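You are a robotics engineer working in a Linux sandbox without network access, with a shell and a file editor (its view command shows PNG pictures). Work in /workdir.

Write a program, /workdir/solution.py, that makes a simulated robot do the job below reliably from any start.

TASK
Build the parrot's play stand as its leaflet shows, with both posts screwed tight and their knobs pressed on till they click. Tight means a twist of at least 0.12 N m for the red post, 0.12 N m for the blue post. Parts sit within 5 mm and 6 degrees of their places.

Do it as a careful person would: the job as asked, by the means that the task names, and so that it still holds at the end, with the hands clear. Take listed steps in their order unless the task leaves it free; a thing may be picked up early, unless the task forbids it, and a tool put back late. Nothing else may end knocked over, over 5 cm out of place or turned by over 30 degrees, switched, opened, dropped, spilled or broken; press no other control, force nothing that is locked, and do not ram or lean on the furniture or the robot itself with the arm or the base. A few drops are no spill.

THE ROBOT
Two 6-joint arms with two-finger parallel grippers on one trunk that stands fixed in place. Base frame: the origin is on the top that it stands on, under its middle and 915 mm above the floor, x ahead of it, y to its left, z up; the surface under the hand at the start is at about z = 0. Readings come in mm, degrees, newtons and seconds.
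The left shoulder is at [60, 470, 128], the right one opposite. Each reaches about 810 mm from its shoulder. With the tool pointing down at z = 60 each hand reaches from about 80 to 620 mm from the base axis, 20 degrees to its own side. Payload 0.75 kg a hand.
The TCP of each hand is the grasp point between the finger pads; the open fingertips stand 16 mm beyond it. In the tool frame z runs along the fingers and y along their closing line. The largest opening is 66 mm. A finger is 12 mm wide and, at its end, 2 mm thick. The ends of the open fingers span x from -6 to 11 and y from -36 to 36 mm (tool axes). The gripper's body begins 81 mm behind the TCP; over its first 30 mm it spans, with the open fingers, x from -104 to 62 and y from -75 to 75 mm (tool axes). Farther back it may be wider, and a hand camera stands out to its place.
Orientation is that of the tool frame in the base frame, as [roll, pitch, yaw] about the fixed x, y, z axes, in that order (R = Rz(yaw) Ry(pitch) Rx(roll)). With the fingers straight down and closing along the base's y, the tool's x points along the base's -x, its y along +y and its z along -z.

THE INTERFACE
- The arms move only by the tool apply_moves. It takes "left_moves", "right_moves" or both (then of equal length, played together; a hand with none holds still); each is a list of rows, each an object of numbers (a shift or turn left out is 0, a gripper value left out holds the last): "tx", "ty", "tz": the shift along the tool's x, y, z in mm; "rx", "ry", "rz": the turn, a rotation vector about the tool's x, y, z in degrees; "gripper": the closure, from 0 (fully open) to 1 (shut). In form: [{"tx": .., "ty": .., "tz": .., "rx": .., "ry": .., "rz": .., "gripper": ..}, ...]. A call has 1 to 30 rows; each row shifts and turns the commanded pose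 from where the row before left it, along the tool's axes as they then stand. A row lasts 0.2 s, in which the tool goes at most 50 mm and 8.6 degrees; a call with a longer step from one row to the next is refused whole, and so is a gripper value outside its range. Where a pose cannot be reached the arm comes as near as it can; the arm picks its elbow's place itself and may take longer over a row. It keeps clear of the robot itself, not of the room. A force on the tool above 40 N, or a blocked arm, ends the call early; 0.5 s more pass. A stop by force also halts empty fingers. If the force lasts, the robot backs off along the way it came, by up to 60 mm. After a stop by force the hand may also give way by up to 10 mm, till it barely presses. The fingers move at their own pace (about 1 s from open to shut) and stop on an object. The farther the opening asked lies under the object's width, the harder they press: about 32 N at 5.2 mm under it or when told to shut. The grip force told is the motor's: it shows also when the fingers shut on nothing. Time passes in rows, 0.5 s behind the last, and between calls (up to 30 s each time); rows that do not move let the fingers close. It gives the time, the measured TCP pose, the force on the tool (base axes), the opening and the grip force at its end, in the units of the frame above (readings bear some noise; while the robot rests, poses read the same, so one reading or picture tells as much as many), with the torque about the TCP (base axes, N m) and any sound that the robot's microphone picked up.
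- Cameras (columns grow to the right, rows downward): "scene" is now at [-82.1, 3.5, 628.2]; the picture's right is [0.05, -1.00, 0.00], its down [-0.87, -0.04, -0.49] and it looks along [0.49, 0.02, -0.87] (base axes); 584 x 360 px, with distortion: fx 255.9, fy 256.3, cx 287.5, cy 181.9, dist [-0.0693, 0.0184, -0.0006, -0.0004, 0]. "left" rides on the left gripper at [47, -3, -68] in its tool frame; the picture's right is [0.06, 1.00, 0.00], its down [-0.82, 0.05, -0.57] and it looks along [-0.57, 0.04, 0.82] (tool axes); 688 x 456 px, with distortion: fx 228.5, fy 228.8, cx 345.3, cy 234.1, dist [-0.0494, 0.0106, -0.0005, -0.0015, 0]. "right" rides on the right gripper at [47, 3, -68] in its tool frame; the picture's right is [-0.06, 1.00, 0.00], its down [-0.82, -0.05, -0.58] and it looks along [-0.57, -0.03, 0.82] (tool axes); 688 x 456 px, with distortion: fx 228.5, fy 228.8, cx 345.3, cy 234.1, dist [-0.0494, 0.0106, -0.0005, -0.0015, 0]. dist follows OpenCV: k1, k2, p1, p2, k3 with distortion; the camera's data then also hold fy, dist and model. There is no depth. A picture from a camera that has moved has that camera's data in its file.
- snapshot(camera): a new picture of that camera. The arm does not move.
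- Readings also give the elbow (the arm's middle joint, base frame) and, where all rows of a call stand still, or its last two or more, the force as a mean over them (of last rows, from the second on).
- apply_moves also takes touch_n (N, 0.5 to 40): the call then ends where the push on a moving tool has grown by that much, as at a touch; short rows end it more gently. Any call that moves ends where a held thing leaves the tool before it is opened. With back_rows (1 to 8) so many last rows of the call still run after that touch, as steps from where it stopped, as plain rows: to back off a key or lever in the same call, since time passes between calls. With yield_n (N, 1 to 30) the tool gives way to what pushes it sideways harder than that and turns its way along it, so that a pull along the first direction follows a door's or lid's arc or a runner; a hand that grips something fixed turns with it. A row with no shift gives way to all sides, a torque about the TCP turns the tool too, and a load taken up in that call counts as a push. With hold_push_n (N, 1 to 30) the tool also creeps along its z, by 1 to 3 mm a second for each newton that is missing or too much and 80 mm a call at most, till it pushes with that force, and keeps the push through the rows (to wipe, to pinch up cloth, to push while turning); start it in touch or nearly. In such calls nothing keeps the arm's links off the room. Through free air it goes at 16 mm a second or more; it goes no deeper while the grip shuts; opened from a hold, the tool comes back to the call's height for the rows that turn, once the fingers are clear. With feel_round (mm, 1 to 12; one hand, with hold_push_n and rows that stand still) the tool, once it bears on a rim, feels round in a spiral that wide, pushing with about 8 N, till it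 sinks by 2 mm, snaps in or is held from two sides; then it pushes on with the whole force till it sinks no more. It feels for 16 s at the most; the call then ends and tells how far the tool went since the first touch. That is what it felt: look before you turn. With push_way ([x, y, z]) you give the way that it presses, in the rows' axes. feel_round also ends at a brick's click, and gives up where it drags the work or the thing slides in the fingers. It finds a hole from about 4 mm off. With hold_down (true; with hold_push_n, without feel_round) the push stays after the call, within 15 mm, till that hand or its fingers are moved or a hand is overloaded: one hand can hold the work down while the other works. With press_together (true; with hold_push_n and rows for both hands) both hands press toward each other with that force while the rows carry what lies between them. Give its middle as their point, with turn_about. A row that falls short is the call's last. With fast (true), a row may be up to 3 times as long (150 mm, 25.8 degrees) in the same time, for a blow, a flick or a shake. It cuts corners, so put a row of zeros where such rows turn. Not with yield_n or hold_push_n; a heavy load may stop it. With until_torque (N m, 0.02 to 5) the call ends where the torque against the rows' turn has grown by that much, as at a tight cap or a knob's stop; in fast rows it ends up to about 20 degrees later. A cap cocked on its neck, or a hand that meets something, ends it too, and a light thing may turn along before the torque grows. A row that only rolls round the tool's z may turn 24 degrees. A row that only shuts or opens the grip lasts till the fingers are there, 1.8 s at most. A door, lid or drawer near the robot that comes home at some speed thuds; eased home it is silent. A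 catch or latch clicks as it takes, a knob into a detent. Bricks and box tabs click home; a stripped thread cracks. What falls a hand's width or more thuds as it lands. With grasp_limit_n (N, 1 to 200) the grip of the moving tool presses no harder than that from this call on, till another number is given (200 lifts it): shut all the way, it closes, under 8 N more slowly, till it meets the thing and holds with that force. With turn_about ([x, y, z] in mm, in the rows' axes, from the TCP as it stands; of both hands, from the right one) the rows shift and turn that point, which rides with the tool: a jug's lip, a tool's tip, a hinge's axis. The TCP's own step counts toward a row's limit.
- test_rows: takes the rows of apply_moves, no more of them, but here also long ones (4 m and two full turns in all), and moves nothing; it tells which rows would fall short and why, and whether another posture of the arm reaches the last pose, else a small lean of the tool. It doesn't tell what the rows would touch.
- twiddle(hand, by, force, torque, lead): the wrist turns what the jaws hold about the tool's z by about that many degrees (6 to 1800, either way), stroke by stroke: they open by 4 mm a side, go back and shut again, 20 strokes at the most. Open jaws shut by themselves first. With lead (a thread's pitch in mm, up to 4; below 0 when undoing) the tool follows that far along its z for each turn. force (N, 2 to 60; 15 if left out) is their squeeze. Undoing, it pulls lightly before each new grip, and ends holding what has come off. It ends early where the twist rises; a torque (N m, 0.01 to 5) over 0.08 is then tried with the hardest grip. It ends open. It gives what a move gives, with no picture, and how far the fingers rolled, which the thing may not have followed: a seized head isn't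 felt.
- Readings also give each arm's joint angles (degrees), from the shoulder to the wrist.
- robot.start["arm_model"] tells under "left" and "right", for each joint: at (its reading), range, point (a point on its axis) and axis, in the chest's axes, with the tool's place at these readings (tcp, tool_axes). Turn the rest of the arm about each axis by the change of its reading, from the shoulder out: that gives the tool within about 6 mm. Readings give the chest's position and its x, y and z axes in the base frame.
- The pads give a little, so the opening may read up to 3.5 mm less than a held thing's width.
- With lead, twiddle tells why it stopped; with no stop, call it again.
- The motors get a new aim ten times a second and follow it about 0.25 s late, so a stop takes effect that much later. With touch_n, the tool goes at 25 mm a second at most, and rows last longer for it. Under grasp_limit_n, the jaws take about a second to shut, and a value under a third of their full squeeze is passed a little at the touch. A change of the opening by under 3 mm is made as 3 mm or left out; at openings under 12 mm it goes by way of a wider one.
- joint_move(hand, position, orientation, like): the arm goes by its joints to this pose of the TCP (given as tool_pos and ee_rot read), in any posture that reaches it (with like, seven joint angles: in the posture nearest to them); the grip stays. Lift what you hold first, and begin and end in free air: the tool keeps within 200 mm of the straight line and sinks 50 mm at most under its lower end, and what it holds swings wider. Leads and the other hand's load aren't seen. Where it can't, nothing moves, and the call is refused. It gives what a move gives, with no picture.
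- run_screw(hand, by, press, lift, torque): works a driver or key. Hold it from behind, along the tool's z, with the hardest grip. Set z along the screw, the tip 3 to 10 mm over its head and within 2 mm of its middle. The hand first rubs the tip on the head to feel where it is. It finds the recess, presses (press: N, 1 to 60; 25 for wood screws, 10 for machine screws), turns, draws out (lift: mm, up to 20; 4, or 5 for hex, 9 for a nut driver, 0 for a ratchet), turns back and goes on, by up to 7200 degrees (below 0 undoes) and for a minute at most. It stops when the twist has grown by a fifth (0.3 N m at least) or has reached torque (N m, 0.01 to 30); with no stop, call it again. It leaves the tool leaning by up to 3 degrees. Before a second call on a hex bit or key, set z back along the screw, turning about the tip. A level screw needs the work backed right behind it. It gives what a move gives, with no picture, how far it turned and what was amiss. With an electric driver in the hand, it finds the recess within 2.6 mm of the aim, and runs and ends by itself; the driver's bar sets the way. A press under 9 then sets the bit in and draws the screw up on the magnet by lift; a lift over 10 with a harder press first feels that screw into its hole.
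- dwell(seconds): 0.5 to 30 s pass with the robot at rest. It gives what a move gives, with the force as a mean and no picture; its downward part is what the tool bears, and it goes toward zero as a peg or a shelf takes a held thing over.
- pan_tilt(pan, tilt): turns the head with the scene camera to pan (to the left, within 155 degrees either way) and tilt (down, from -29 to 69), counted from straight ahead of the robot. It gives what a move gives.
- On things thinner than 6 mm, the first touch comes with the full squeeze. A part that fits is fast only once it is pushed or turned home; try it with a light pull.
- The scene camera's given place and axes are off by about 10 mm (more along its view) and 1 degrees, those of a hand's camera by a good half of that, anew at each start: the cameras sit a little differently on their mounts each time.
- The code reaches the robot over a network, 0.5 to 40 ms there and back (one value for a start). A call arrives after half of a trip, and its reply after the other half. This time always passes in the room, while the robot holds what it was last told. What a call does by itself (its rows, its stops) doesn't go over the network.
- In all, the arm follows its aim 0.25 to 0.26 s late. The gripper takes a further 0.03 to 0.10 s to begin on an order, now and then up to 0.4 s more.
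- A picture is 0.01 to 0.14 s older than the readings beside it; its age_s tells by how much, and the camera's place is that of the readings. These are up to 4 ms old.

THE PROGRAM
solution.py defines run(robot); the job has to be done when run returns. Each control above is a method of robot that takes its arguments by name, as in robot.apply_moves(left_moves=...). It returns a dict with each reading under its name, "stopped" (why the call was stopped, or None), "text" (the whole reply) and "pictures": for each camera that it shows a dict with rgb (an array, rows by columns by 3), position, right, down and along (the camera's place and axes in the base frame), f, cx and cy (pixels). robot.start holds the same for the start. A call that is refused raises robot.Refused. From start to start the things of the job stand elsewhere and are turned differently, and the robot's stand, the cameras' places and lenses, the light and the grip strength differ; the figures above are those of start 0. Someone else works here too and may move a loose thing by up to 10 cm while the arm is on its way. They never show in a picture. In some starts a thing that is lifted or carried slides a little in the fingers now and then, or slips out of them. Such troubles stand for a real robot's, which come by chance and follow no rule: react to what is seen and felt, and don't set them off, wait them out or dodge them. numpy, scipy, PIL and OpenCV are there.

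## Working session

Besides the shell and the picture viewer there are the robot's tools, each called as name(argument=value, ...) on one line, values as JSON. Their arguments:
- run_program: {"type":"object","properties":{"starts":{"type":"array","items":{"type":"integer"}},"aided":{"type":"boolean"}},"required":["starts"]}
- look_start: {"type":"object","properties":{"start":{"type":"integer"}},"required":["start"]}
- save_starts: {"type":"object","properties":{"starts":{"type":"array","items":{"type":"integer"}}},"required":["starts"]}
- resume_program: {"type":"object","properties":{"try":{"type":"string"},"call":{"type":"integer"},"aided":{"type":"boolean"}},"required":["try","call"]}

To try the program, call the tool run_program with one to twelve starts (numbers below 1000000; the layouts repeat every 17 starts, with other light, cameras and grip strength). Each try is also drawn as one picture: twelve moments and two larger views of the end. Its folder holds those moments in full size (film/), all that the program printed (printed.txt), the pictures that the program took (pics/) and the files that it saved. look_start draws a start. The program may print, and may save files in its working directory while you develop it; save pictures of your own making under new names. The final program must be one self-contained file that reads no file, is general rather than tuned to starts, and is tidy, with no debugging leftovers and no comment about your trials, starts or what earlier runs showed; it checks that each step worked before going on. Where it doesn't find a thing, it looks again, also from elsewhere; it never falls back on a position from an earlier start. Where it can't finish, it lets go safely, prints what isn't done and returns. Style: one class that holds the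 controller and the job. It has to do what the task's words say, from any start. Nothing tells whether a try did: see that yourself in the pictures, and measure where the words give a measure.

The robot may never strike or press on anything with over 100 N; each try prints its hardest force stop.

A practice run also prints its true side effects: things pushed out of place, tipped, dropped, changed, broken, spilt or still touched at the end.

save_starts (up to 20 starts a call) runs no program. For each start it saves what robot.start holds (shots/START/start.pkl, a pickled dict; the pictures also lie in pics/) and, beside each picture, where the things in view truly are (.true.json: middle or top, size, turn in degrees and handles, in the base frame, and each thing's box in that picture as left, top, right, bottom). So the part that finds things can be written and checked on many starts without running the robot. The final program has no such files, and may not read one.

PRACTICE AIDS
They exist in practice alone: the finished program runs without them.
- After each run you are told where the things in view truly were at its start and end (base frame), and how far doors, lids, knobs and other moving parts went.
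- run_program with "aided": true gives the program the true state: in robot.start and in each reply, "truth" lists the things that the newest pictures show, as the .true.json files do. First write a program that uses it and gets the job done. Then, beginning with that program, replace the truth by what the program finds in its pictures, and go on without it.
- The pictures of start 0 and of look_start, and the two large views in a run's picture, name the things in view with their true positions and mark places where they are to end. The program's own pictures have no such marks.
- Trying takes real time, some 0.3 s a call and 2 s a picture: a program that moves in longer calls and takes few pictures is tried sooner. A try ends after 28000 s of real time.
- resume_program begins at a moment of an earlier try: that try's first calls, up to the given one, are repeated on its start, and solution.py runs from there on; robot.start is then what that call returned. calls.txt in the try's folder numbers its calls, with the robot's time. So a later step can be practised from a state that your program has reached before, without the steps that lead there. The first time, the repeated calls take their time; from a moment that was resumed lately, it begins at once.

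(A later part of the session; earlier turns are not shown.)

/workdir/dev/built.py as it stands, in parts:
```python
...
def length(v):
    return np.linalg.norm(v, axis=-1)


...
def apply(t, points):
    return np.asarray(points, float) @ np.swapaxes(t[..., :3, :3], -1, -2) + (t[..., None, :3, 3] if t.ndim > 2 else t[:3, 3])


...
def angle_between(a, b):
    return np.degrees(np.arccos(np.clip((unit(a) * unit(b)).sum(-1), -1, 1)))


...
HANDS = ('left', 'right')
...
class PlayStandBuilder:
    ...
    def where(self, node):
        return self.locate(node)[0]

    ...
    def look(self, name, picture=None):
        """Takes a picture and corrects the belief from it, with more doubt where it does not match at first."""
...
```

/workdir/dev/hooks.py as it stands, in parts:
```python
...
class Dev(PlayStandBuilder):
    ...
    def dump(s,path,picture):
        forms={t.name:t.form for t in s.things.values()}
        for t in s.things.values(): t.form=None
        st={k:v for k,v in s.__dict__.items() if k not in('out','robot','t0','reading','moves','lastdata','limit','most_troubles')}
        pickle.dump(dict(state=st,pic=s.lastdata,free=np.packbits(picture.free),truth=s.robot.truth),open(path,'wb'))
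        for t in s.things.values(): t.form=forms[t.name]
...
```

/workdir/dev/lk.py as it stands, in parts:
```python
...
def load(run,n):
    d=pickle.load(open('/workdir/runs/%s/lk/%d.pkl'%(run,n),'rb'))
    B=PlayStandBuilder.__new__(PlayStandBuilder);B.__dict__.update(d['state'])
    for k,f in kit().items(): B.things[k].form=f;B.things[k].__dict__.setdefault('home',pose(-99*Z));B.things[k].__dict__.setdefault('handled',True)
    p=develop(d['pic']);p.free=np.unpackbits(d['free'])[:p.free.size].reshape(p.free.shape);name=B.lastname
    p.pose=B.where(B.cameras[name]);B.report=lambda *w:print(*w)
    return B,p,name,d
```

```bash
cd /workdir && cp solution.py final_075.py && tail -48 runs/075_start146/calls.txt | awk '{printf "%s %s %s; ", $1,$2,$4}'; echo; ls runs/075_start146/pics/*.png | tail -22 | xargs -n1 basename | tr '\n' ' '; grep -n "def cup_shape" -A16 src/c_parts.py; sed -n '/^    def study/,/^    def slips/p' src/f_belief.py | head -220
```

```text
637 848.6 apply_moves; 638 848.7 snapshot; 639 849.8 apply_moves; 640 851.1 apply_moves; 641 851.1 snapshot; 642 851.4 snapshot; 643 856.6 apply_moves; 644 862.4 apply_moves; 645 863.3 apply_moves; 646 863.3 snapshot; 647 863.5 snapshot; 648 865.1 apply_moves; 649 865.1 snapshot; 650 867.0 apply_moves; 651 867.0 snapshot; 652 868.2 apply_moves; 653 868.2 snapshot; 654 869.7 apply_moves; 655 871.2 apply_moves; 656 871.2 snapshot; 657 880.8 apply_moves; 658 881.5 apply_moves; 659 881.5 snapshot; 660 881.9 snapshot; 661 883.1 apply_moves; 662 883.2 snapshot; 663 884.7 apply_moves; 664 884.7 snapshot; 665 886.0 apply_moves; 666 886.0 snapshot; 667 887.3 apply_moves; 668 887.3 snapshot; 669 888.6 apply_moves; 670 888.6 snapshot; 671 890.2 apply_moves; 672 891.5 apply_moves; 673 891.5 snapshot; 674 897.4 apply_moves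; 675 897.4 snapshot; 676 900.3 apply_moves; 677 900.3 snapshot; 678 903.8 apply_moves; 679 907.3 apply_moves; 680 907.3 snapshot; 681 911.1 apply_moves; 682 914.3 apply_moves; 683 914.3 snapshot; 684 917.7 apply_moves; 
677_left.png 679_left.png 682_left.png 683_scene.png 687_scene.png 688_right.png 690_right.png 692_right.png 694_right.png 697_right.png 700_right.png 701_right.png 703_right.png 705_right.png 707_right.png 709_right.png 711_right.png 714_right.png 716_right.png 718_right.png 721_left.png 725_right.png 91:def cup_shape():
92-    return shape([circle(35 * Z, Z, 27.1, 'steel', True)], well=(circle(1.5 * Z, Z, 20.75, 'steel'), 24.5, 35),
93-                 solids=[drum(23.3, 0, 17), drum(26.5, 17, 34.5)],
94-                 probes=[(27.5 * way[None] + 35 * Z, 'rim %d' % (k % 12), 1 / 24) for k, way in enumerate(spokes(24))])
95-
96-
97-HOLDERS = {'post': shape(solids=[drum(13, -3, STUD)]), 'side': shape(solids=[box(-9, 9, -42, 42, 0, 12)])}  # fixed to the trays
98-
99-
100-def finger_shape(opening):
101-    """The edges of the fingers that their own camera sees, in the tool's frame."""
102-    lines = (((7, 0, 16), (-2.4, 0, 15.9), (0, -1, 0.3)), ((-2.4, 0, 15.9), (-28.86, 7.25, -55), (-0.3, -1, 0)),
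103-             ((7.84, 2.43, 14), (15.29, 19.91, -25), (1, 1, 0)))
104-    return shape([line((a + opening / 2 * Y) * [1, sign, 1], (b + opening / 2 * Y) * [1, sign, 1], (0.3, 0, -1),
105-                       np.multiply(out, [1, sign, 1]), 'finger', True, 2.0) for a, b, out in lines for sign in BOTH])
106-
107-
    def study(self, camera, picture, things, spheres):
        """Corrects the belief so that the things lie on their edges in the picture.

        Each thing is left with how many of its edge points showed and the share of them that matched.
        """
        change, trusted, count = np.zeros(len(self.covariance)), np.ones(len(things)), len(things)
        for rounds in range(12):
            picture.pose, eye_slopes = self.locate(camera)
            places, slopes = zip(*[self.locate(thing) for thing in things])
            marks = visible_marks(picture, [(thing.form, place) for thing, place in zip(things, places)], spheres)
            owned = (marks.owners == np.arange(count)[:, None]).astype(float)
            if not len(marks.points):
                shown = share = np.zeros(count)
                break
            middles = np.array([apply(place, thing.form.middle) for thing, place in zip(things, places)])
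            moves = np.array(slopes) - eye_slopes
            moves[:, :3] += np.cross(moves[:, 3:], middles[:, :, None], axis=1)
            linked = moves.reshape(6 * count, -1) @ self.covariance
            expected = linked @ moves.reshape(6 * count, -1).T
            grain = np.maximum(0.4 * length(marks.slopes), 1.0)
            rates = np.c_[marks.slopes, cross(marks.points - middles[marks.owners], marks.slopes), grain]
            own = expected.reshape(count, 6, count, 6)[np.arange(count), :, np.arange(count)]
            scatter = np.sqrt(np.abs(np.einsum('ni,nij,nj->n', rates[:, :6], own[marks.owners], rates[:, :6])))
            extra = np.minimum(3 * scatter, 45) * 0.6 ** rounds
            reaches = 2 * grain + extra
            offsets, found = find_edges(picture, marks, reaches)
            last = rounds > 0 and np.percentile(extra / grain, 95) < 1.2 or rounds == 11
            misses, so_far = -offsets, (moves @ change).ravel()
            for narrowing in (2, 3, 4, 5, 5):
                widths = np.maximum(reaches / narrowing, 0.6 * grain)
                weights = (found * marks.weights * trusted[marks.owners] / np.maximum(widths, 0.9 * grain) ** 2
                           / (1 + (misses / widths) ** 2) ** 1.5)
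                firm = ((owned * weights) @ (rates[:, :, None] * rates[:, None]).reshape(-1, 49)).reshape(-1, 7, 7)
                pull = ((owned * weights * offsets) @ rates)[..., None]
                eased = np.linalg.solve(np.eye(7) + firm * MISFIT ** 2, np.concatenate([firm, pull], 2))
                firm = block_diag(*eased[:, :6, :6])
                gain = np.linalg.inv(np.eye(6 * count) + firm @ expected)
                total = linked.T @ gain @ (firm @ so_far + eased[:, :6, 7].ravel())
                misses = ((moves @ (total - change))[marks.owners] * rates[:, :6]).sum(1) - offsets
                shown = owned @ marks.weights
                share = owned @ (marks.weights * found * (np.abs(misses) < 1.1 * grain)) / np.maximum(shown, 1)
                if last and narrowing == 4:
                    trusted = (share > 0.3) & (shown > 4)
            self.correct(total - change)
            change = total
            if last:
                self.covariance -= linked.T @ gain @ firm @ linked
                self.covariance = (self.covariance + self.covariance.T) / 2
                break
        picture.pose = self.where(camera)
        for k, thing in enumerate(things):
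            thing.shown, thing.share = shown[k], share[k]

    def calibrate(self, arm, picture):
        """Finds how a hand's camera sits on its mount, from the dark fingers in its picture; tells whether they matched."""
        fingers = Record(parent=arm.tool, place=np.eye(4), at=self.fixed, arm=None, form=finger_shape(OPEN))
        picture.pose = arm.mount
        marks = visible_marks(picture, [(fingers.form, fingers.place)], NO_SPHERES)
        shifts = lattice(*[np.arange(-16.5, 17, 1.5)] * 3)
        pixels = pixels_of(picture, marks.points - shifts[:, None])
        contrast = sample(picture.light, pixels + 4 * marks.normals) - sample(picture.light, pixels - 4 * marks.normals)
        best = shifts[np.minimum(contrast, 1).mean(1).argmax()]
        self.put(arm.camera, shifted(arm.mount, best), (1.5, 1.5, 1.5, 0.5, 0.5, 0.5), arm.tool)
        self.study(arm.camera, picture, [fingers], NO_SPHERES)
        self.report('mount', arm.hand, best, gap(arm.mount, arm.camera.place), fingers.share)
        return fingers.share > 0.78

    def take_picture(self, name):
        """A picture with its camera's believed pose; that of a hand has its own fingers blanked out."""
        picture = develop(self.robot.snapshot(camera=name)['pictures'][name])
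        if name in HANDS:
            arm = self.arms[name]
            if self.surveying and not arm.calibrated:
                arm.calibrated = self.calibrate(arm, picture)
            blank_fingers(picture, arm.camera.place, arm.opening)
        picture.pose = self.where(self.cameras[name])
        return picture

    def other_arms(self, name):
        return np.vstack([self.arm_spheres(arm) for hand, arm in self.arms.items() if hand != name])

    def look(self, name, picture=None):
        """Takes a picture and corrects the belief from it, with more doubt where it does not match at first."""
        picture = picture or self.take_picture(name)
        things, spheres, before, best = self.known(), self.other_arms(name), self.memory(), None
        for doubt in (0, 1, 3, 7):
            self.recall(before)
            for arm in self.arms.values():
                self.loosen(arm.tool, min(doubt, 3) * PLAY * (arm.hand == name))
                if arm.held:
                    self.allow_slip(arm, doubt)
            self.loosen(self.base, doubt * np.array([1.5, 1.5, 0, 0, 0, 0.5]))
            self.study(self.cameras[name], picture, things, spheres)
            matches = [(thing.share, thing.shown) for thing in things]
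            score = sum(share * np.sqrt(shown) for share, shown in matches) / max(sum(np.sqrt(shown) for _, shown in matches), 1)
            main = min([thing.share for thing in things if thing.shown > 20 and (thing is self.base or self.holder(thing))
                        or thing.shown > 40 and thing.kind == 'post' and thing.fast], default=1)
            if best is None or score + main > best[0] + 0.06:
                best = (score + main, self.memory(), matches)
            if score > 0.6 and main > 0.6 or doubt == 3 and main > 0.45:
                break
        self.recall(best[1])
        for thing, (share, shown) in zip(things, best[2]):
            thing.share, thing.shown = share, shown
            if thing.handled:
                self.check_roll(name, picture, thing)
        picture.pose = self.where(self.cameras[name])
        return picture

    def try_guesses(self, name, picture, thing, places, ways, better):
        """Believes a thing at the one of these places that leads to the best match, if that beats the present one by so much.

        The columns of ways tell how far and in which ways each guess may be off.
        """
        before = self.memory()
        best = Record(merit=(2 * thing.share - 1) * thing.shown + better, belief=before, match=(thing.share, thing.shown))
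        for place in places:
            self.put(thing, place, np.full(6, 0.5), thing.parent)
            self.covariance[np.ix_(thing.at, thing.at)] += ways @ ways.T
            self.study(self.cameras[name], picture, [thing], self.other_arms(name))
            merit = (2 * thing.share - 1) * thing.shown
            if merit > best.merit and thing.share > 0.6:
                best = Record(merit=merit, belief=self.memory(), match=(thing.share, thing.shown))
            self.recall(before)
        self.recall(best.belief)
        thing.share, thing.shown = best.match

    def check_roll(self, name, picture, thing):
        """A loose perch looks much the same however it has rolled about its length, so a poor match tries all ways."""
        if thing.kind == 'perch' and thing.parent is not self.base and name in HANDS and thing.shown > 80 and thing.share < 0.85:
            places = thing.place @ pose(thing.form.middle) @ about(0, np.arange(0, 360, 20.0)) @ pose(-thing.form.middle)
            ways = np.c_[block_diag(4 * thing.place[:3, :1], 8 * thing.place[:3, :1]), np.diag([2.5, 2.5, 2.5, 1.2, 1.2, 1.2])]
            facing, better = (-1, 20) if self.holder(thing) else (1, 35)
            self.try_guesses(name, picture, thing, places[places[:, 2, 2] * facing > 0], ways, better)
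            self.report('  roll', name, angle_between(self.where(thing)[:3, 2], Z), thing.share, thing.shown)

    def holder(self, thing):
        return next((arm for arm in self.arms.values() if arm.held is thing), None)

    def pin(self, name, picture, thing, found):
        """Corrects the belief so that the thing shows about where a search of the picture has found it."""
        points = thing.form.middle + 0.6 * thing.form.radius * turnable(thing.form, found) * spokes(4) @ found[:3, :3]
        place, slopes = self.locate(thing)
        slopes = slopes - self.locate(self.cameras[name])[1]
        misses = (pixels_of(picture, apply(found, points)) - pixels_of(picture, apply(place, points))).ravel()
        rates = np.vstack([(pixels_of(picture, point + np.eye(3)) - pixels_of(picture, point)).T
                           @ (slopes[:3] + np.cross(slopes[3:], point, axis=0)) for point in apply(place, points)])
        noise = (4 if thing is self.base else 2.5) ** 2 * np.eye(len(misses))
        gain = self.covariance @ rates.T @ np.linalg.inv(rates @ self.covariance @ rates.T + noise)
        self.covariance -= gain @ rates @ self.covariance
        self.correct(gain @ misses)
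        picture.pose = self.where(self.cameras[name])

    def memory(self):
        return ([(node.parent, node.place) for node in self.nodes], [arm.errors for arm in self.arms.values()],
                self.covariance.copy())

    def recall(self, memory):
        for node, (parent, place) in zip(self.nodes, memory[0]):
            node.parent, node.place = parent, place
        for arm, errors in zip(self.arms.values(), memory[1]):
            arm.errors = errors
        self.covariance = memory[2].copy()

    def find(self, name, picture, thing, area=WORK_AREA, anyhow=False, afresh=True):
        """Searches a picture for a thing within the area, and tells whether it was there.

        With anyhow it may also have fallen, or lie on the base.  Unless afresh, the thing is taken to be where it was
        and the camera to be off.
        """
        camera, before, best = self.cameras[name], self.memory(), Record(merit=0.0)
        others = [other for other in self.known() if other is not thing and other.parent is not thing]
        spheres = np.vstack([self.other_arms(name), *[moved_spheres(self.where(other), other.form.beads)
                                                       for other in others if other is not self.base]])
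        floors, slack = ([0], 0.1) if thing is self.base else ([TRAY_FLOOR / 2, BASE_TOP], 4) if anyhow else ([TRAY_FLOOR], 0.5)

        def possible(place, floor):
            beads = moved_spheres(place, thing.form.beads)
            return self.room(beads, others).min() > -4 and (floor < BASE_TOP or self.room(beads - [0, 0, 9, 0], others).min() < 0)

        places = [(score, place) for floor in floors for lie in thing.form.lies[:None if anyhow else 1]
                  for score, place in likely_places(picture, thing.form, lie, floor, *area)[:40]
                  if score > 0.5 and (not afresh or possible(place, floor))]
        for score, place in sorted(places, key=lambda found: -found[0])[:8]:
            if afresh:
                self.put(thing, place, (100, 100, slack, slack, slack, 30 * turnable(thing.form, place)))
            self.pin(name, picture, thing, place)
            self.study(camera, picture, [thing], spheres)
            self.check_roll(name, picture, thing)
            self.report('  cand', thing.name, name, round(float(score), 2), place[:3, 3], round(thing.share, 2), round(thing.shown))
            if thing.share > 0.55 and thing.shown > 10 and score * thing.share > max(best.merit, 0.36):
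                best = Record(merit=score * thing.share, belief=self.memory(), match=(thing.share, thing.shown))
            self.recall(before)
            picture.pose = self.where(camera)
            if best.merit > 0.7:
                break
        if best.merit:
            self.recall(best.belief)
            picture.pose = self.where(camera)
            thing.found, (thing.share, thing.shown) = True, best.match
        return best.merit > 0

    def has_moved(self, name, picture, thing):
        """Tells whether a loose thing matches a picture better nearby than where it was; if so it is believed there."""
        before, match, middle = self.memory(), (thing.share, thing.shown), apply(self.where(thing), thing.form.middle)
        if (self.find(name, picture, thing, area_around(middle[:2], 125), anyhow=True) and thing.share > match[0] + 0.2
                and length((apply(self.where(thing), thing.form.middle) - middle)[:2]) > 5):
            self.report('MOVED', thing.name, match, thing.share, middle, self.where(thing)[:3, 3])
            return True
        self.recall(before)
        picture.pose = self.where(self.cameras[name])
        thing.share, thing.shown = match
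        return False

    def report(self, *words):
        print(*words)
```

View /workdir/runs/075_start146/film.png

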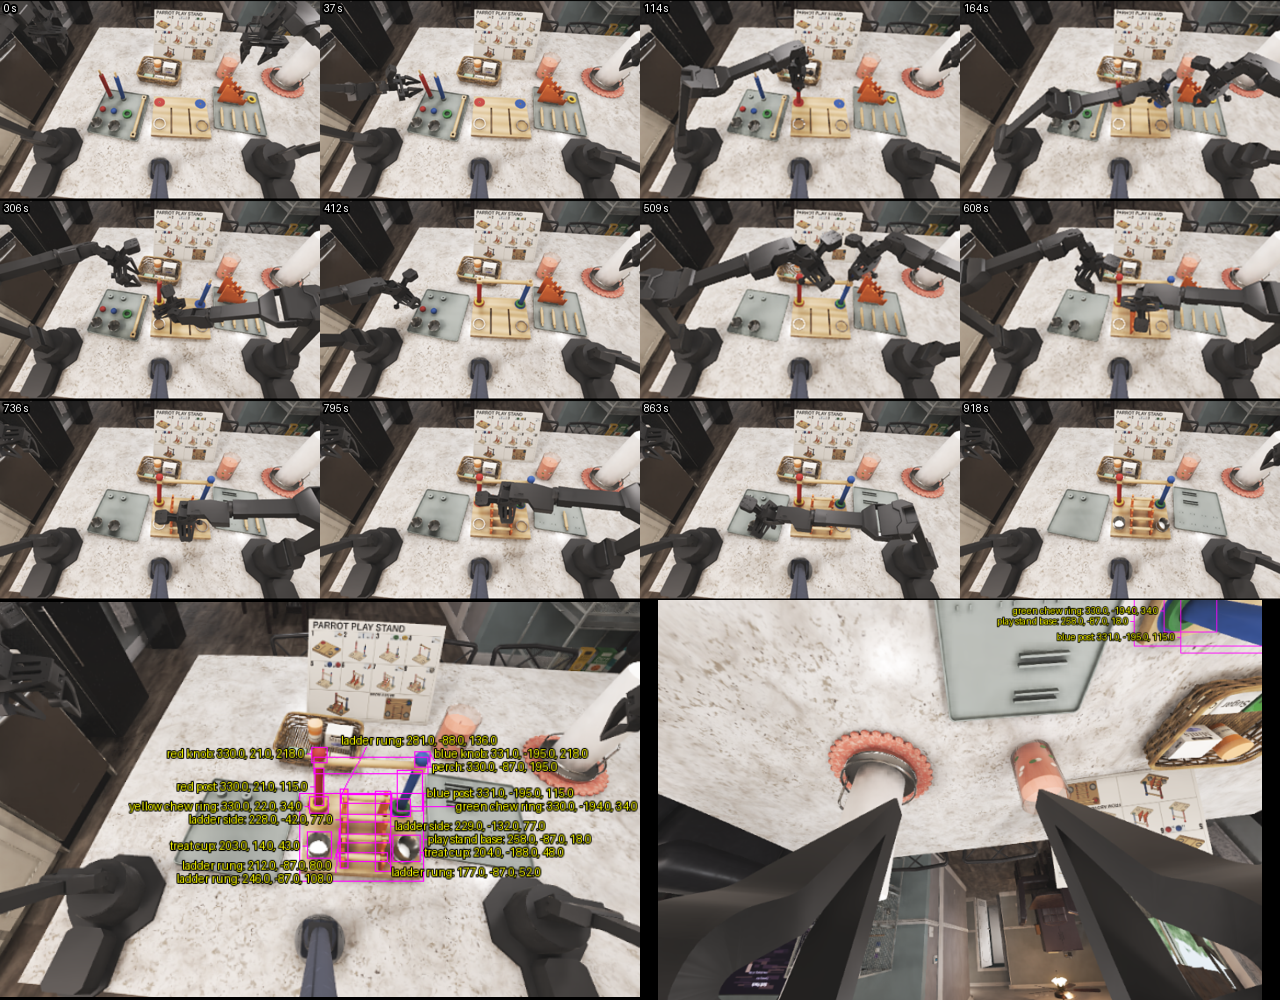

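```bash
cd /workdir && python3 - <<'E'
import cv2,numpy as np
ims=[]
for n in ('700_right','703_right','705_right','707_right','709_right','711_right','714_right','716_right','718_right'):
    i=cv2.imread('runs/075_start146/pics/%s.png'%n);i=i[90:400,130:560];i=cv2.resize(i,None,fx=1.25,fy=1.25,interpolation=cv2.INTER_CUBIC);cv2.putText(i,n,(5,20),0,0.7,(0,255,0),2);ims.append(i)
cv2.imwrite('dev/c.png',np.vstack([np.hstack(ims[k:k+3]) for k in (0,3,6)]))
E
```

```text
(no output)
```

View /workdir/dev/c.png

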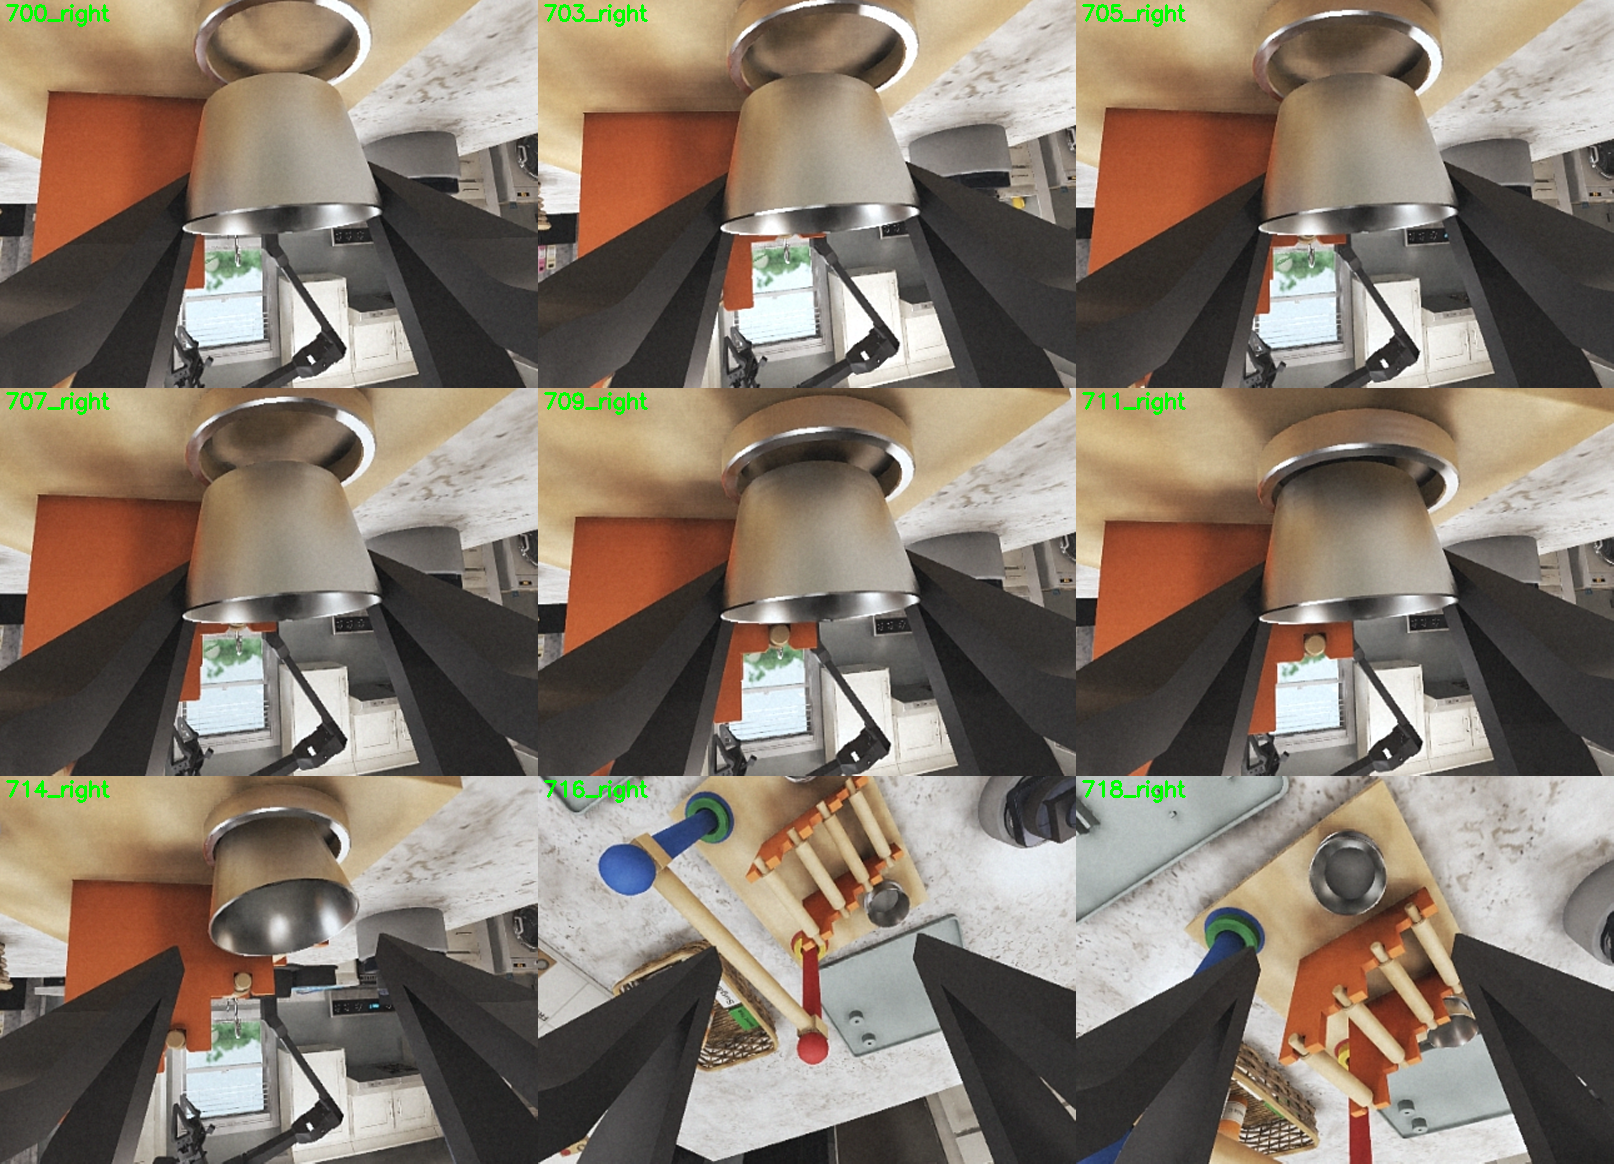

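```bash
cd /workdir/dev && cat lk.py && grep -n "def truth_poses" -A32 core.py && grep -n "def slips" -A16 ../src/f_belief.py; grep -n "def allow_slip" -A10 ../src/f_belief.py; for r in ../runs/07[03]_start*/lk ../runs/06*_start*/lk; do echo -n "$(basename $(dirname $r)):$(ls $r | wc -l) "; done
```

```text
from core import *
import hooks
def load(run,n):
    d=pickle.load(open('/workdir/runs/%s/lk/%d.pkl'%(run,n),'rb'))
    B=PlayStandBuilder.__new__(PlayStandBuilder);B.__dict__.update(d['state'])
    for k,f in kit().items(): B.things[k].form=f;B.things[k].__dict__.setdefault('home',pose(-99*Z));B.things[k].__dict__.setdefault('handled',True)
    p=develop(d['pic']);p.free=np.unpackbits(d['free'])[:p.free.size].reshape(p.free.shape);name=B.lastname
    p.pose=B.where(B.cameras[name]);B.report=lambda *w:print(*w)
    return B,p,name,d
24:def truth_poses(truth):
25-    out={};n={}
26-    for t in truth:
27-        k=t['name'].replace('play stand ','').replace(' chew','').replace('ladder ','').replace('treat ','');x,y,z=t['centre']
28-        if k in('side','rung','cup'): n[k]=n.get(k,0)+1;k+=' %d'%n[k]
29-        out[k]=flat(x,y,12.3 if 'rung' in k else t['foot_top_z'][0],t['yaw']+(90 if 'rung' in k else 0))
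30-    return out
116:    def slips(self, thing):
117-        """Columns for the ways in which a held thing slides between the pads, or swings about them."""
118-        ways = np.eye(6)
119-        ways[:3, 3:] = twists(6 * Z - thing.place[:3, 3], np.eye(3))[:3]
120-        return ways * [1, 0.3, 1, 0.5, 2, 0.5]
121-
122-    def allow_slip(self, arm, amount):
123-        ways = amount * self.slips(arm.held)
124-        self.covariance[np.ix_(arm.held.at, arm.held.at)] += ways @ ways.T
125-
126-    def correct(self, change):
127-        for node in self.nodes:
128-            node.place = nudged(node.place, change[node.at])
129-        for arm in self.arms.values():
130-            arm.errors = arm.errors + change[arm.at]
131-
132-    def follow(self, arm, q):
122:    def allow_slip(self, arm, amount):
123-        ways = amount * self.slips(arm.held)
124-        self.covariance[np.ix_(arm.held.at, arm.held.at)] += ways @ ways.T
125-
126-    def correct(self, change):
127-        for node in self.nodes:
128-            node.place = nudged(node.place, change[node.at])
129-        for arm in self.arms.values():
130-            arm.errors = arm.errors + change[arm.at]
131-
132-    def follow(self, arm, q):
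070_start118:4 073_start120:403 073_start121:331 073_start122:347 073_start123:415 073_start124:339 073_start125:355 073_start126:344 073_start127:336 073_start128:368 073_start129:357 073_start130:338 073_start131:467 060_start80:37 061_start80:137 062_start80:26 063_start100:333 063_start101:332 063_start102:374 063_start90:331 063_start91:332 063_start92:339 063_start93:365 063_start94:345 063_start95:350 063_start96:192 063_start98:343 063_start99:337 064_start96:22 065_start96:54 066_start96:25 067_start103:362 067_start104:365 067_start105:380 067_start106:382 067_start107:368 067_start108:344 067_start109:341 067_start110:368 067_start111:351 067_start112:393 067_start113:349 067_start114:407 069_start105:342 069_start110:359 069_start115:337 069_start116:368 069_start117:354 069_start118:177 069_start119:455 069_start64:4 
```

```bash
cd /workdir/dev && cat > t47.py <<'E'
"""collects the looks with a held cup, or right after it is let go"""
from lk import *
import re,glob
out=[]
for f in sorted(glob.glob('/workdir/runs/0[67][3379]_start*/out.txt')):
    run=f.split('/')[-2];txt=open(f).read()
    m=re.findall(r'^ *(\d+) .*CHECKPOINT DONE rung',txt,re.M)
    if len(m)<4 or not os.path.isdir('/workdir/runs/%s/lk'%run): continue
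    for n in sorted(int(x[:-4]) for x in os.listdir('/workdir/runs/%s/lk'%run)):
        if n>int(m[-1]):
            d=pickle.load(open('/workdir/runs/%s/lk/%d.pkl'%(run,n),'rb'));st=d['state'];nm=st['lastname']
            if nm in HANDS:
                a=st['arms'][nm]
                out.append((run,n,nm,a.held.name if a.held else None,angle_between(a.held.place[:3,2],-Z) if a.held else 0))
pickle.dump(out,open('cuplooks.pkl','wb'));print(len(out))
E
python3 t47.py; cat > t48.py <<'E'
from lk import *
L=pickle.load(open('cuplooks.pkl','rb'))
rows=[]
for k,(run,n,nm,held,lean) in enumerate(L[:-1]):
    if held and not L[k+1][3]:
        B,p,name,d=load(run,n);B.report=lambda *w:0;B.look(name,p);t=B.things[held]
        P=B.where(t);c=apply(P,17.5*Z);T=min([u for u in d['truth'] if 'cup' in u['name']],key=lambda u:length(np.array(u['centre'])-c))
        b=[u for u in d['truth'] if 'base' in u['name']]
        rel=c-B.where(B.base)[:3,3]-((np.array(T['centre'])-[*b[0]['centre'][:2],0]) if b else 0)
        print(run,n,nm[0],held[-1],'lean %2.0f'%lean,'err',rel.round(1),'true z %.1f tilt %.1f'%(T['centre'][2],T['tilt']),'bel tilt %.1f'%angle_between(P[:3,2],Z),'share %.2f/%d'%(t.share,t.shown))
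E
python3 t48.py > cuprel.txt; sort -k6,6n cuprel.txt | cut -c1-130
```

```text
1203
063_start100 642 l 1 lean  0 err [-0.7  0.6 -0.1] true z 44.0 tilt 0.0 bel tilt 0.2 share 0.82/80
063_start91 640 l 1 lean  0 err [2.1 1.6 0.2] true z 44.0 tilt 1.0 bel tilt 0.4 share 0.75/89
063_start92 649 l 1 lean  0 err [-1.  -0.6  1. ] true z 43.0 tilt 0.0 bel tilt 0.2 share 0.84/86
063_start93 704 l 2 lean  0 err [-1.2  0.8  0.7] true z 31.0 tilt 2.0 bel tilt 1.5 share 0.73/78
063_start93 728 r 2 lean  0 err [-0.9  0.5  0.7] true z 43.0 tilt 0.0 bel tilt 0.2 share 0.93/83
063_start98 658 l 1 lean  0 err [-0.9 -0.4 -0.2] true z 44.0 tilt 1.0 bel tilt 0.4 share 0.87/97
063_start99 639 l 1 lean  0 err [-1.6 -0.4  1.1] true z 43.0 tilt 0.0 bel tilt 0.1 share 0.90/79
067_start106 708 l 2 lean  0 err [2.5 2.4 0.5] true z 34.0 tilt 0.0 bel tilt 0.6 share 0.77/88
067_start107 681 l 1 lean  0 err [0.3 1.5 1. ] true z 43.0 tilt 0.0 bel tilt 0.1 share 0.92/75
067_start107 706 l 2 lean  0 err [0.8 1.7 0.3] true z 32.0 tilt 1.0 bel tilt 0.5 share 0.75/79
067_start108 657 l 1 lean  0 err [2.2 0.8 1.1] true z 43.0 tilt 0.0 bel tilt 0.2 share 0.76/87
067_start109 639 l 1 lean  0 err [-0.7 -0.2  1.3] true z 43.0 tilt 0.0 bel tilt 0.2 share 0.83/96
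067_start109 660 l 2 lean  0 err [-1.5 -0.4  0.4] true z 33.0 tilt 0.0 bel tilt 0.3 share 0.86/95
067_start110 688 l 1 lean  0 err [-0.1  0.7  0.4] true z 44.0 tilt 1.0 bel tilt 0.7 share 0.87/91
067_start110 733 r 2 lean  0 err [-0.6 -1.   1.6] true z 43.0 tilt 0.0 bel tilt 0.8 share 0.85/84
067_start111 659 l 1 lean  0 err [-0.7  0.4  0.7] true z 43.0 tilt 0.0 bel tilt 0.2 share 0.79/80
067_start112 737 l 1 lean  0 err [-1.6  0.2  0.8] true z 43.0 tilt 0.0 bel tilt 0.4 share 0.78/76
067_start113 648 l 1 lean  0 err [-0.9 -0.5  1.1] true z 43.0 tilt 0.0 bel tilt 0.1 share 0.89/82
069_start110 682 l 2 lean  0 err [-1.   1.4  0.6] true z 33.0 tilt 0.0 bel tilt 0.7 share 0.83/89
069_start115 632 l 1 lean  0 err [-0.6  0.2  0. ] true z 45.0 tilt 0.0 bel tilt 0.2 share 0.79/80
069_start115 655 l 2 lean  0 err [-2.1  0.6  0.3] true z 34.0 tilt 0.0 bel tilt 0.4 share 0.72/79
069_start115 679 r 2 lean  0 err [ 0.3 -0.9  0.5] true z 43.0 tilt 0.0 bel tilt 0.2 share 0.95/83
073_start120 732 l 1 lean  0 err [-2.2  0.1  1. ] true z 43.0 tilt 1.0 bel tilt 0.4 share 0.82/77
073_start120 777 r 2 lean  0 err [ 0.5 -0.4 -0.6] true z 44.0 tilt 1.0 bel tilt 0.2 share 0.79/78
073_start122 639 l 1 lean  0 err [-0.4  0.8  1.1] true z 43.0 tilt 0.0 bel tilt 0.3 share 0.79/89
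073_start124 640 l 1 lean  0 err [0.7 1.  0.7] true z 43.0 tilt 0.0 bel tilt 0.2 share 0.85/80
073_start126 653 l 1 lean  0 err [-1.3  0.2  0.1] true z 44.0 tilt 1.0 bel tilt 0.5 share 0.85/87
073_start127 643 l 1 lean  0 err [ 0.5 -0.1  1.1] true z 43.0 tilt 0.0 bel tilt 0.3 share 0.84/82
073_start128 680 l 1 lean  0 err [-0.7  0.4  0.8] true z 43.0 tilt 0.0 bel tilt 0.2 share 0.76/85
073_start130 633 l 1 lean  0 err [-1.3 -0.8  0. ] true z 44.0 tilt 1.0 bel tilt 0.4 share 0.83/83
073_start131 841 l 2 lean  0 err [1.  1.9 0.3] true z 34.0 tilt 0.0 bel tilt 0.3 share 0.82/79
063_start101 642 l 1 lean  1 err [1.2 1.3 1. ] true z 43.0 tilt 0.0 bel tilt 0.4 share 0.73/92
063_start102 757 l 2 lean  1 err [-0.7  0.1  0.8] true z 43.0 tilt 0.0 bel tilt 0.3 share 0.89/84
063_start90 643 l 1 lean  1 err [0.3 0.9 0.8] true z 43.0 tilt 0.0 bel tilt 0.1 share 0.72/76
063_start93 683 l 1 lean  1 err [0.7 0.6 0. ] true z 44.0 tilt 1.0 bel tilt 0.2 share 0.76/79
063_start94 665 l 1 lean  1 err [-0.5  0.   0.9] true z 43.0 tilt 0.0 bel tilt 0.2 share 0.86/80
063_start95 659 l 1 lean  1 err [-0.8 -0.2  0.7] true z 43.0 tilt 0.0 bel tilt 0.2 share 0.86/80
063_start99 660 l 2 lean  1 err [-1.6 -1.1  0.3] true z 33.0 tilt 0.0 bel tilt 0.6 share 0.89/82
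063_start99 684 r 2 lean  1 err [ 0.6 -0.1 -0.9] true z 43.0 tilt 0.0 bel tilt 0.4 share 0.68/88
067_start103 670 l 1 lean  1 err [-1.8 -0.2  1.3] true z 43.0 tilt 1.0 bel tilt 0.3 share 0.84/81
067_start104 674 l 1 lean  1 err [-0.2  1.3  0.4] true z 44.0 tilt 1.0 bel tilt 0.6 share 0.79/87
067_start104 695 l 2 lean  1 err [-0.7  0.7 -1.8] true z 36.0 tilt 1.0 bel tilt 0.3 share 0.81/90
067_start104 719 r 2 lean  1 err [-0.9  0.1  0.2] true z 44.0 tilt 1.0 bel tilt 0.5 share 0.89/96
067_start105 728 l 1 lean  1 err [-0.8 -0.1  0.5] true z 43.0 tilt 0.0 bel tilt 0.2 share 0.89/87
067_start107 734 r 2 lean  1 err [-1.7 -0.1  1.1] true z 43.0 tilt 1.0 bel tilt 0.2 share 0.86/86
067_start109 684 r 2 lean  1 err [ 0.7 -1.9  1.5] true z 43.0 tilt 0.0 bel tilt 0.8 share 0.88/85
067_start110 709 l 2 lean  1 err [-0.6  0.8 -0.3] true z 32.0 tilt 1.0 bel tilt 1.0 share 0.76/88
067_start111 704 r 2 lean  1 err [-0.7 -0.7  0.9] true z 43.0 tilt 1.0 bel tilt 0.2 share 0.88/81
067_start112 758 l 2 lean  1 err [-1.5 -0.7 -2.5] true z 36.0 tilt 0.0 bel tilt 0.6 share 0.71/77
067_start112 788 r 2 lean  1 err [-1.6 -1.2  0.4] true z 43.0 tilt 0.0 bel tilt 1.0 share 0.88/77
067_start113 669 l 2 lean  1 err [-1.6 -1.4 -0.1] true z 33.0 tilt 0.0 bel tilt 0.5 share 0.83/83
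067_start113 695 r 2 lean  1 err [ 0.6 -2.2  1.5] true z 43.0 tilt 0.0 bel tilt 0.7 share 0.86/83
067_start114 725 l 1 lean  1 err [-0.5  2.2  0.5] true z 32.0 tilt 1.0 bel tilt 0.3 share 0.85/81
067_start114 755 r 1 lean  1 err [-0.4  1.2  0.7] true z 43.0 tilt 0.0 bel tilt 0.0 share 0.77/78
067_start114 776 l 2 lean  1 err [-0.4  3.2  0.8] true z 31.0 tilt 2.0 bel tilt 1.8 share 0.82/77
067_start114 814 l 2 lean  1 err [-0.8  2.8  1.2] true z 32.0 tilt 1.0 bel tilt 0.1 share 0.79/77
067_start114 846 r 2 lean  1 err [ 0.1 -0.2  0.2] true z 43.0 tilt 0.0 bel tilt 0.1 share 0.78/73
069_start105 656 l 1 lean  1 err [-0.9  0.3  0.8] true z 43.0 tilt 0.0 bel tilt 0.2 share 0.86/86
069_start110 661 l 1 lean  1 err [-0.   0.7  1.5] true z 43.0 tilt 0.0 bel tilt 0.2 share 0.84/93
069_start110 706 r 2 lean  1 err [-0.6 -0.3  0.3] true z 44.0 tilt 1.0 bel tilt 0.3 share 0.90/83
069_start116 700 l 1 lean  1 err [-2.  -0.1  0.8] true z 43.0 tilt 0.0 bel tilt 0.1 share 0.78/83
069_start117 692 l 1 lean  1 err [-0.6  0.1  0.7] true z 43.0 tilt 0.0 bel tilt 0.0 share 0.76/89
069_start119 859 l 2 lean  1 err [-0.6  0.1  0.7] true z 43.0 tilt 0.0 bel tilt 0.3 share 0.88/76
073_start120 753 l 2 lean  1 err [-3.3 -2.1 -2.3] true z 35.0 tilt 0.0 bel tilt 0.1 share 0.69/77
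073_start121 634 l 1 lean  1 err [0.9 0.8 0.8] true z 43.0 tilt 0.0 bel tilt 0.1 share 0.79/82
073_start122 660 l 2 lean  1 err [-1.3 -0.1 -1.4] true z 34.0 tilt 1.0 bel tilt 1.1 share 0.73/89
073_start122 692 r 2 lean  1 err [-1.1  0.1  0.5] true z 43.0 tilt 0.0 bel tilt 0.2 share 0.87/84
073_start123 765 l 2 lean  1 err [1.9 3.1 1.2] true z 31.0 tilt 1.0 bel tilt 0.5 share 0.78/90
073_start124 661 l 2 lean  1 err [ 0.1  0.4 -0.7] true z 35.0 tilt 1.0 bel tilt 0.7 share 0.71/83
073_start124 687 r 2 lean  1 err [-1.3  0.   0.6] true z 43.0 tilt 0.0 bel tilt 0.4 share 0.77/77
073_start125 659 l 1 lean  1 err [2.5 1.4 1.1] true z 43.0 tilt 0.0 bel tilt 0.2 share 0.88/93
073_start125 682 l 2 lean  1 err [2.9 3.8 1.1] true z 35.0 tilt 0.0 bel tilt 0.9 share 0.80/93
073_start125 708 r 2 lean  1 err [-1.9  0.5  0.7] true z 43.0 tilt 0.0 bel tilt 0.5 share 0.89/82
073_start128 701 l 2 lean  1 err [-0.9 -0.2 -1.5] true z 34.0 tilt 1.0 bel tilt 0.8 share 0.70/87
073_start128 735 r 2 lean  1 err [-0.1 -0.4  0.4] true z 43.0 tilt 0.0 bel tilt 0.4 share 0.85/79
073_start129 676 l 1 lean  1 err [-0.9 -0.8  1.1] true z 43.0 tilt 0.0 bel tilt 0.2 share 0.73/82
073_start130 654 l 2 lean  1 err [-1.4 -1.5 -0.8] true z 32.0 tilt 1.0 bel tilt 0.9 share 0.81/85
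073_start130 678 r 2 lean  1 err [ 0.3 -2.1  0.4] true z 44.0 tilt 1.0 bel tilt 0.9 share 0.87/87
073_start131 790 l 1 lean  1 err [ 0.6  2.3 -1.3] true z 35.0 tilt 0.0 bel tilt 0.6 share 0.71/80
073_start131 820 r 1 lean  1 err [-0.9  0.7  0.4] true z 43.0 tilt 0.0 bel tilt 0.3 share 0.88/82
073_start131 871 r 2 lean  1 err [-0.9 -1.   0.2] true z 43.0 tilt 1.0 bel tilt 0.2 share 0.80/79
067_start111 680 l 2 lean  2 err [-1.1  0.5 -2.1] true z 35.0 tilt 1.0 bel tilt 0.3 share 0.78/82
067_start106 735 r 2 lean 14 err [ 0.2 -1.2  0.4] true z 43.0 tilt 0.0 bel tilt 0.1 share 0.77/71
063_start102 732 l 1 lean 15 err [-0.2  1.5 -0.2] true z 43.0 tilt 0.0 bel tilt 0.4 share 0.77/73
069_start119 836 l 1 lean 15 err [-0.   0.8  0.3] true z 43.0 tilt 0.0 bel tilt 0.3 share 0.63/68
073_start123 790 r 2 lean 15 err [-0.9 -0.9  1.1] true z 43.0 tilt 0.0 bel tilt 0.5 share 0.82/71
063_start95 708 r 2 lean 29 err [ 0.1 -0.5  0.2] true z 43.0 tilt 0.0 bel tilt 0.3 share 0.88/52
073_start123 743 l 1 lean 30 err [-1.2  2.6 -0.9] true z 44.0 tilt 1.0 bel tilt 0.6 share 0.87/55
067_start106 686 l 1 lean 32 err [ 0.6  0.1 -1.4] true z 45.0 tilt 2.0 bel tilt 0.2 share 0.82/39
063_start100 674 r 2 lean 44 err [ 0.4 -0.6  0.4] true z 43.0 tilt 0.0 bel tilt 0.1 share 0.87/39
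063_start101 670 r 2 lean 44 err [-2.8  0.1 -0.5] true z 44.0 tilt 2.0 bel tilt 0.8 share 0.93/28
063_start92 677 r 2 lean 44 err [ 1.1 -1.2  0.1] true z 44.0 tilt 1.0 bel tilt 0.1 share 0.73/15
067_start103 710 r 2 lean 44 err [ 2.  -1.  -0.1] true z 44.0 tilt 1.0 bel tilt 0.3 share 0.82/38
067_start105 762 r 2 lean 44 err [-0.1 -0.8 -0.8] true z 44.0 tilt 1.0 bel tilt 0.3 share 0.71/14
069_start116 725 r 2 lean 44 err [-0.2 -2.5 -1. ] true z 44.0 tilt 1.0 bel tilt 1.6 share 1.00/15
073_start127 673 r 2 lean 44 err [-1.1 -0.8 -0.5] true z 44.0 tilt 2.0 bel tilt 0.4 share 0.92/39
063_start91 668 r 2 lean 45 err [-1.4 -0.8  0.2] true z 43.0 tilt 0.0 bel tilt 0.2 share 0.92/39
063_start94 695 r 2 lean 45 err [ 0.  -2.7 -0.4] true z 44.0 tilt 1.0 bel tilt 0.8 share 0.93/14
063_start98 686 r 2 lean 45 err [-0.3 -2.2 -0.8] true z 44.0 tilt 1.0 bel tilt 0.2 share 0.87/39
067_start108 685 r 2 lean 45 err [-1.8  0.4 -0.4] true z 43.0 tilt 0.0 bel tilt 0.8 share 0.85/39
069_start105 686 r 2 lean 45 err [-1.5 -0.2 -0.4] true z 43.0 tilt 0.0 bel tilt 0.4 share 0.64/14
069_start117 718 r 2 lean 45 err [-0.8 -0.3 -0.1] true z 43.0 tilt 0.0 bel tilt 0.8 share 0.82/39
073_start121 663 r 2 lean 45 err [-0.4 -1.   0.1] true z 43.0 tilt 0.0 bel tilt 0.3 share 0.97/39
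073_start129 703 r 2 lean 45 err [ 1.  -2.9  0.4] true z 43.0 tilt 0.0 bel tilt 0.3 share 0.82/40
063_start90 672 r 2 lean 46 err [-0.3 -0.8 -0.8] true z 44.0 tilt 1.0 bel tilt 0.2 share 0.92/25
073_start126 683 r 2 lean 47 err [ 1.5 -0.8 -0.4] true z 43.0 tilt 0.0 bel tilt 0.1 share 0.71/14
```

```bash
cd /workdir && cat dev/dev_solution.py && cp dev/dev_solution.py solution.py
```

```text
import sys; sys.path.insert(0,'/workdir/dev')
from hooks import *
def run(robot):
    B=Dev(robot);B.limit=1300;B.most_troubles=9
    B.guarded(B.run)
```

run_program(starts=[146], aided=true)

```text
start 146: the program ran to its end; ended at 933 s after 685 calls; force stops 0; side effects: none; picture: runs/076_start146/film.png
truly, at the start (base frame, mm): play stand base middle [261.0, -89.0, 18.0], turned -89.0 degrees; ladder side middle [364.0, -372.0, 72.0], turned -7.0 degrees; ladder side middle [424.0, -380.0, 72.0], turned -7.0 degrees; ladder rung middle [272.0, -306.0, 12.0], turned -97.0 degrees; ladder rung middle [264.0, -365.0, 12.0], turned -97.0 degrees; ladder rung middle [257.0, -425.0, 12.0], turned -97.0 degrees; ladder rung middle [249.0, -484.0, 12.0], turned -97.0 degrees; treat cup middle [190.0, 316.0, 22.0], turned -97.0 degrees; treat cup middle [179.0, 226.0, 22.0], turned -97.0 degrees; yellow chew ring middle [389.0, -496.0, 13.0], turned -97.0 degrees; green chew ring middle [257.0, 181.0, 13.0], turned -97.0 degrees; perch middle [254.0, 119.0, 14.0], turned -7.0 degrees; red post middle [362.0, 294.0, 111.0], turned -97.0 degrees; red knob middle [276.0, 315.0, 18.0], turned -97.0 degrees; blue post middle [353.0, 220.0, 111.0], turned -97.0 degrees; blue knob middle [268.0, 254.0, 18.0], turned -97.0 degrees
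truly, at the end (base frame, mm): play stand base middle [258.0, -86.0, 18.0], turned -90.0 degrees; ladder side middle [228.0, -41.0, 77.0], turned -90.0 degrees; ladder side middle [228.0, -131.0, 77.0], turned -90.0 degrees; ladder rung middle [211.0, -86.0, 80.0], turned 0.0 degrees; ladder rung middle [175.0, -86.0, 52.0], turned 1.0 degrees; ladder rung middle [281.0, -86.0, 136.0], turned 1.0 degrees; ladder rung middle [245.0, -85.0, 108.0], turned 1.0 degrees; treat cup middle [203.0, 15.0, 43.0], turned -126.0 degrees; treat cup middle [204.0, -187.0, 43.0], turned -64.0 degrees; yellow chew ring middle [328.0, 24.0, 34.0], turned -141.0 degrees; green chew ring middle [331.0, -194.0, 34.0], turned 155.0 degrees; perch middle [330.0, -86.0, 195.0], turned -90.0 degrees; red post middle [329.0, 23.0, 115.0], turned -77.0 degrees; red knob middle [329.0, 23.0, 218.0], turned -131.0 degrees; blue post middle [330.0, -193.0, 115.0], turned -113.0 degrees; blue knob middle [330.0, -193.0, 218.0], turned -156.0 degrees
The play stand is built.
```

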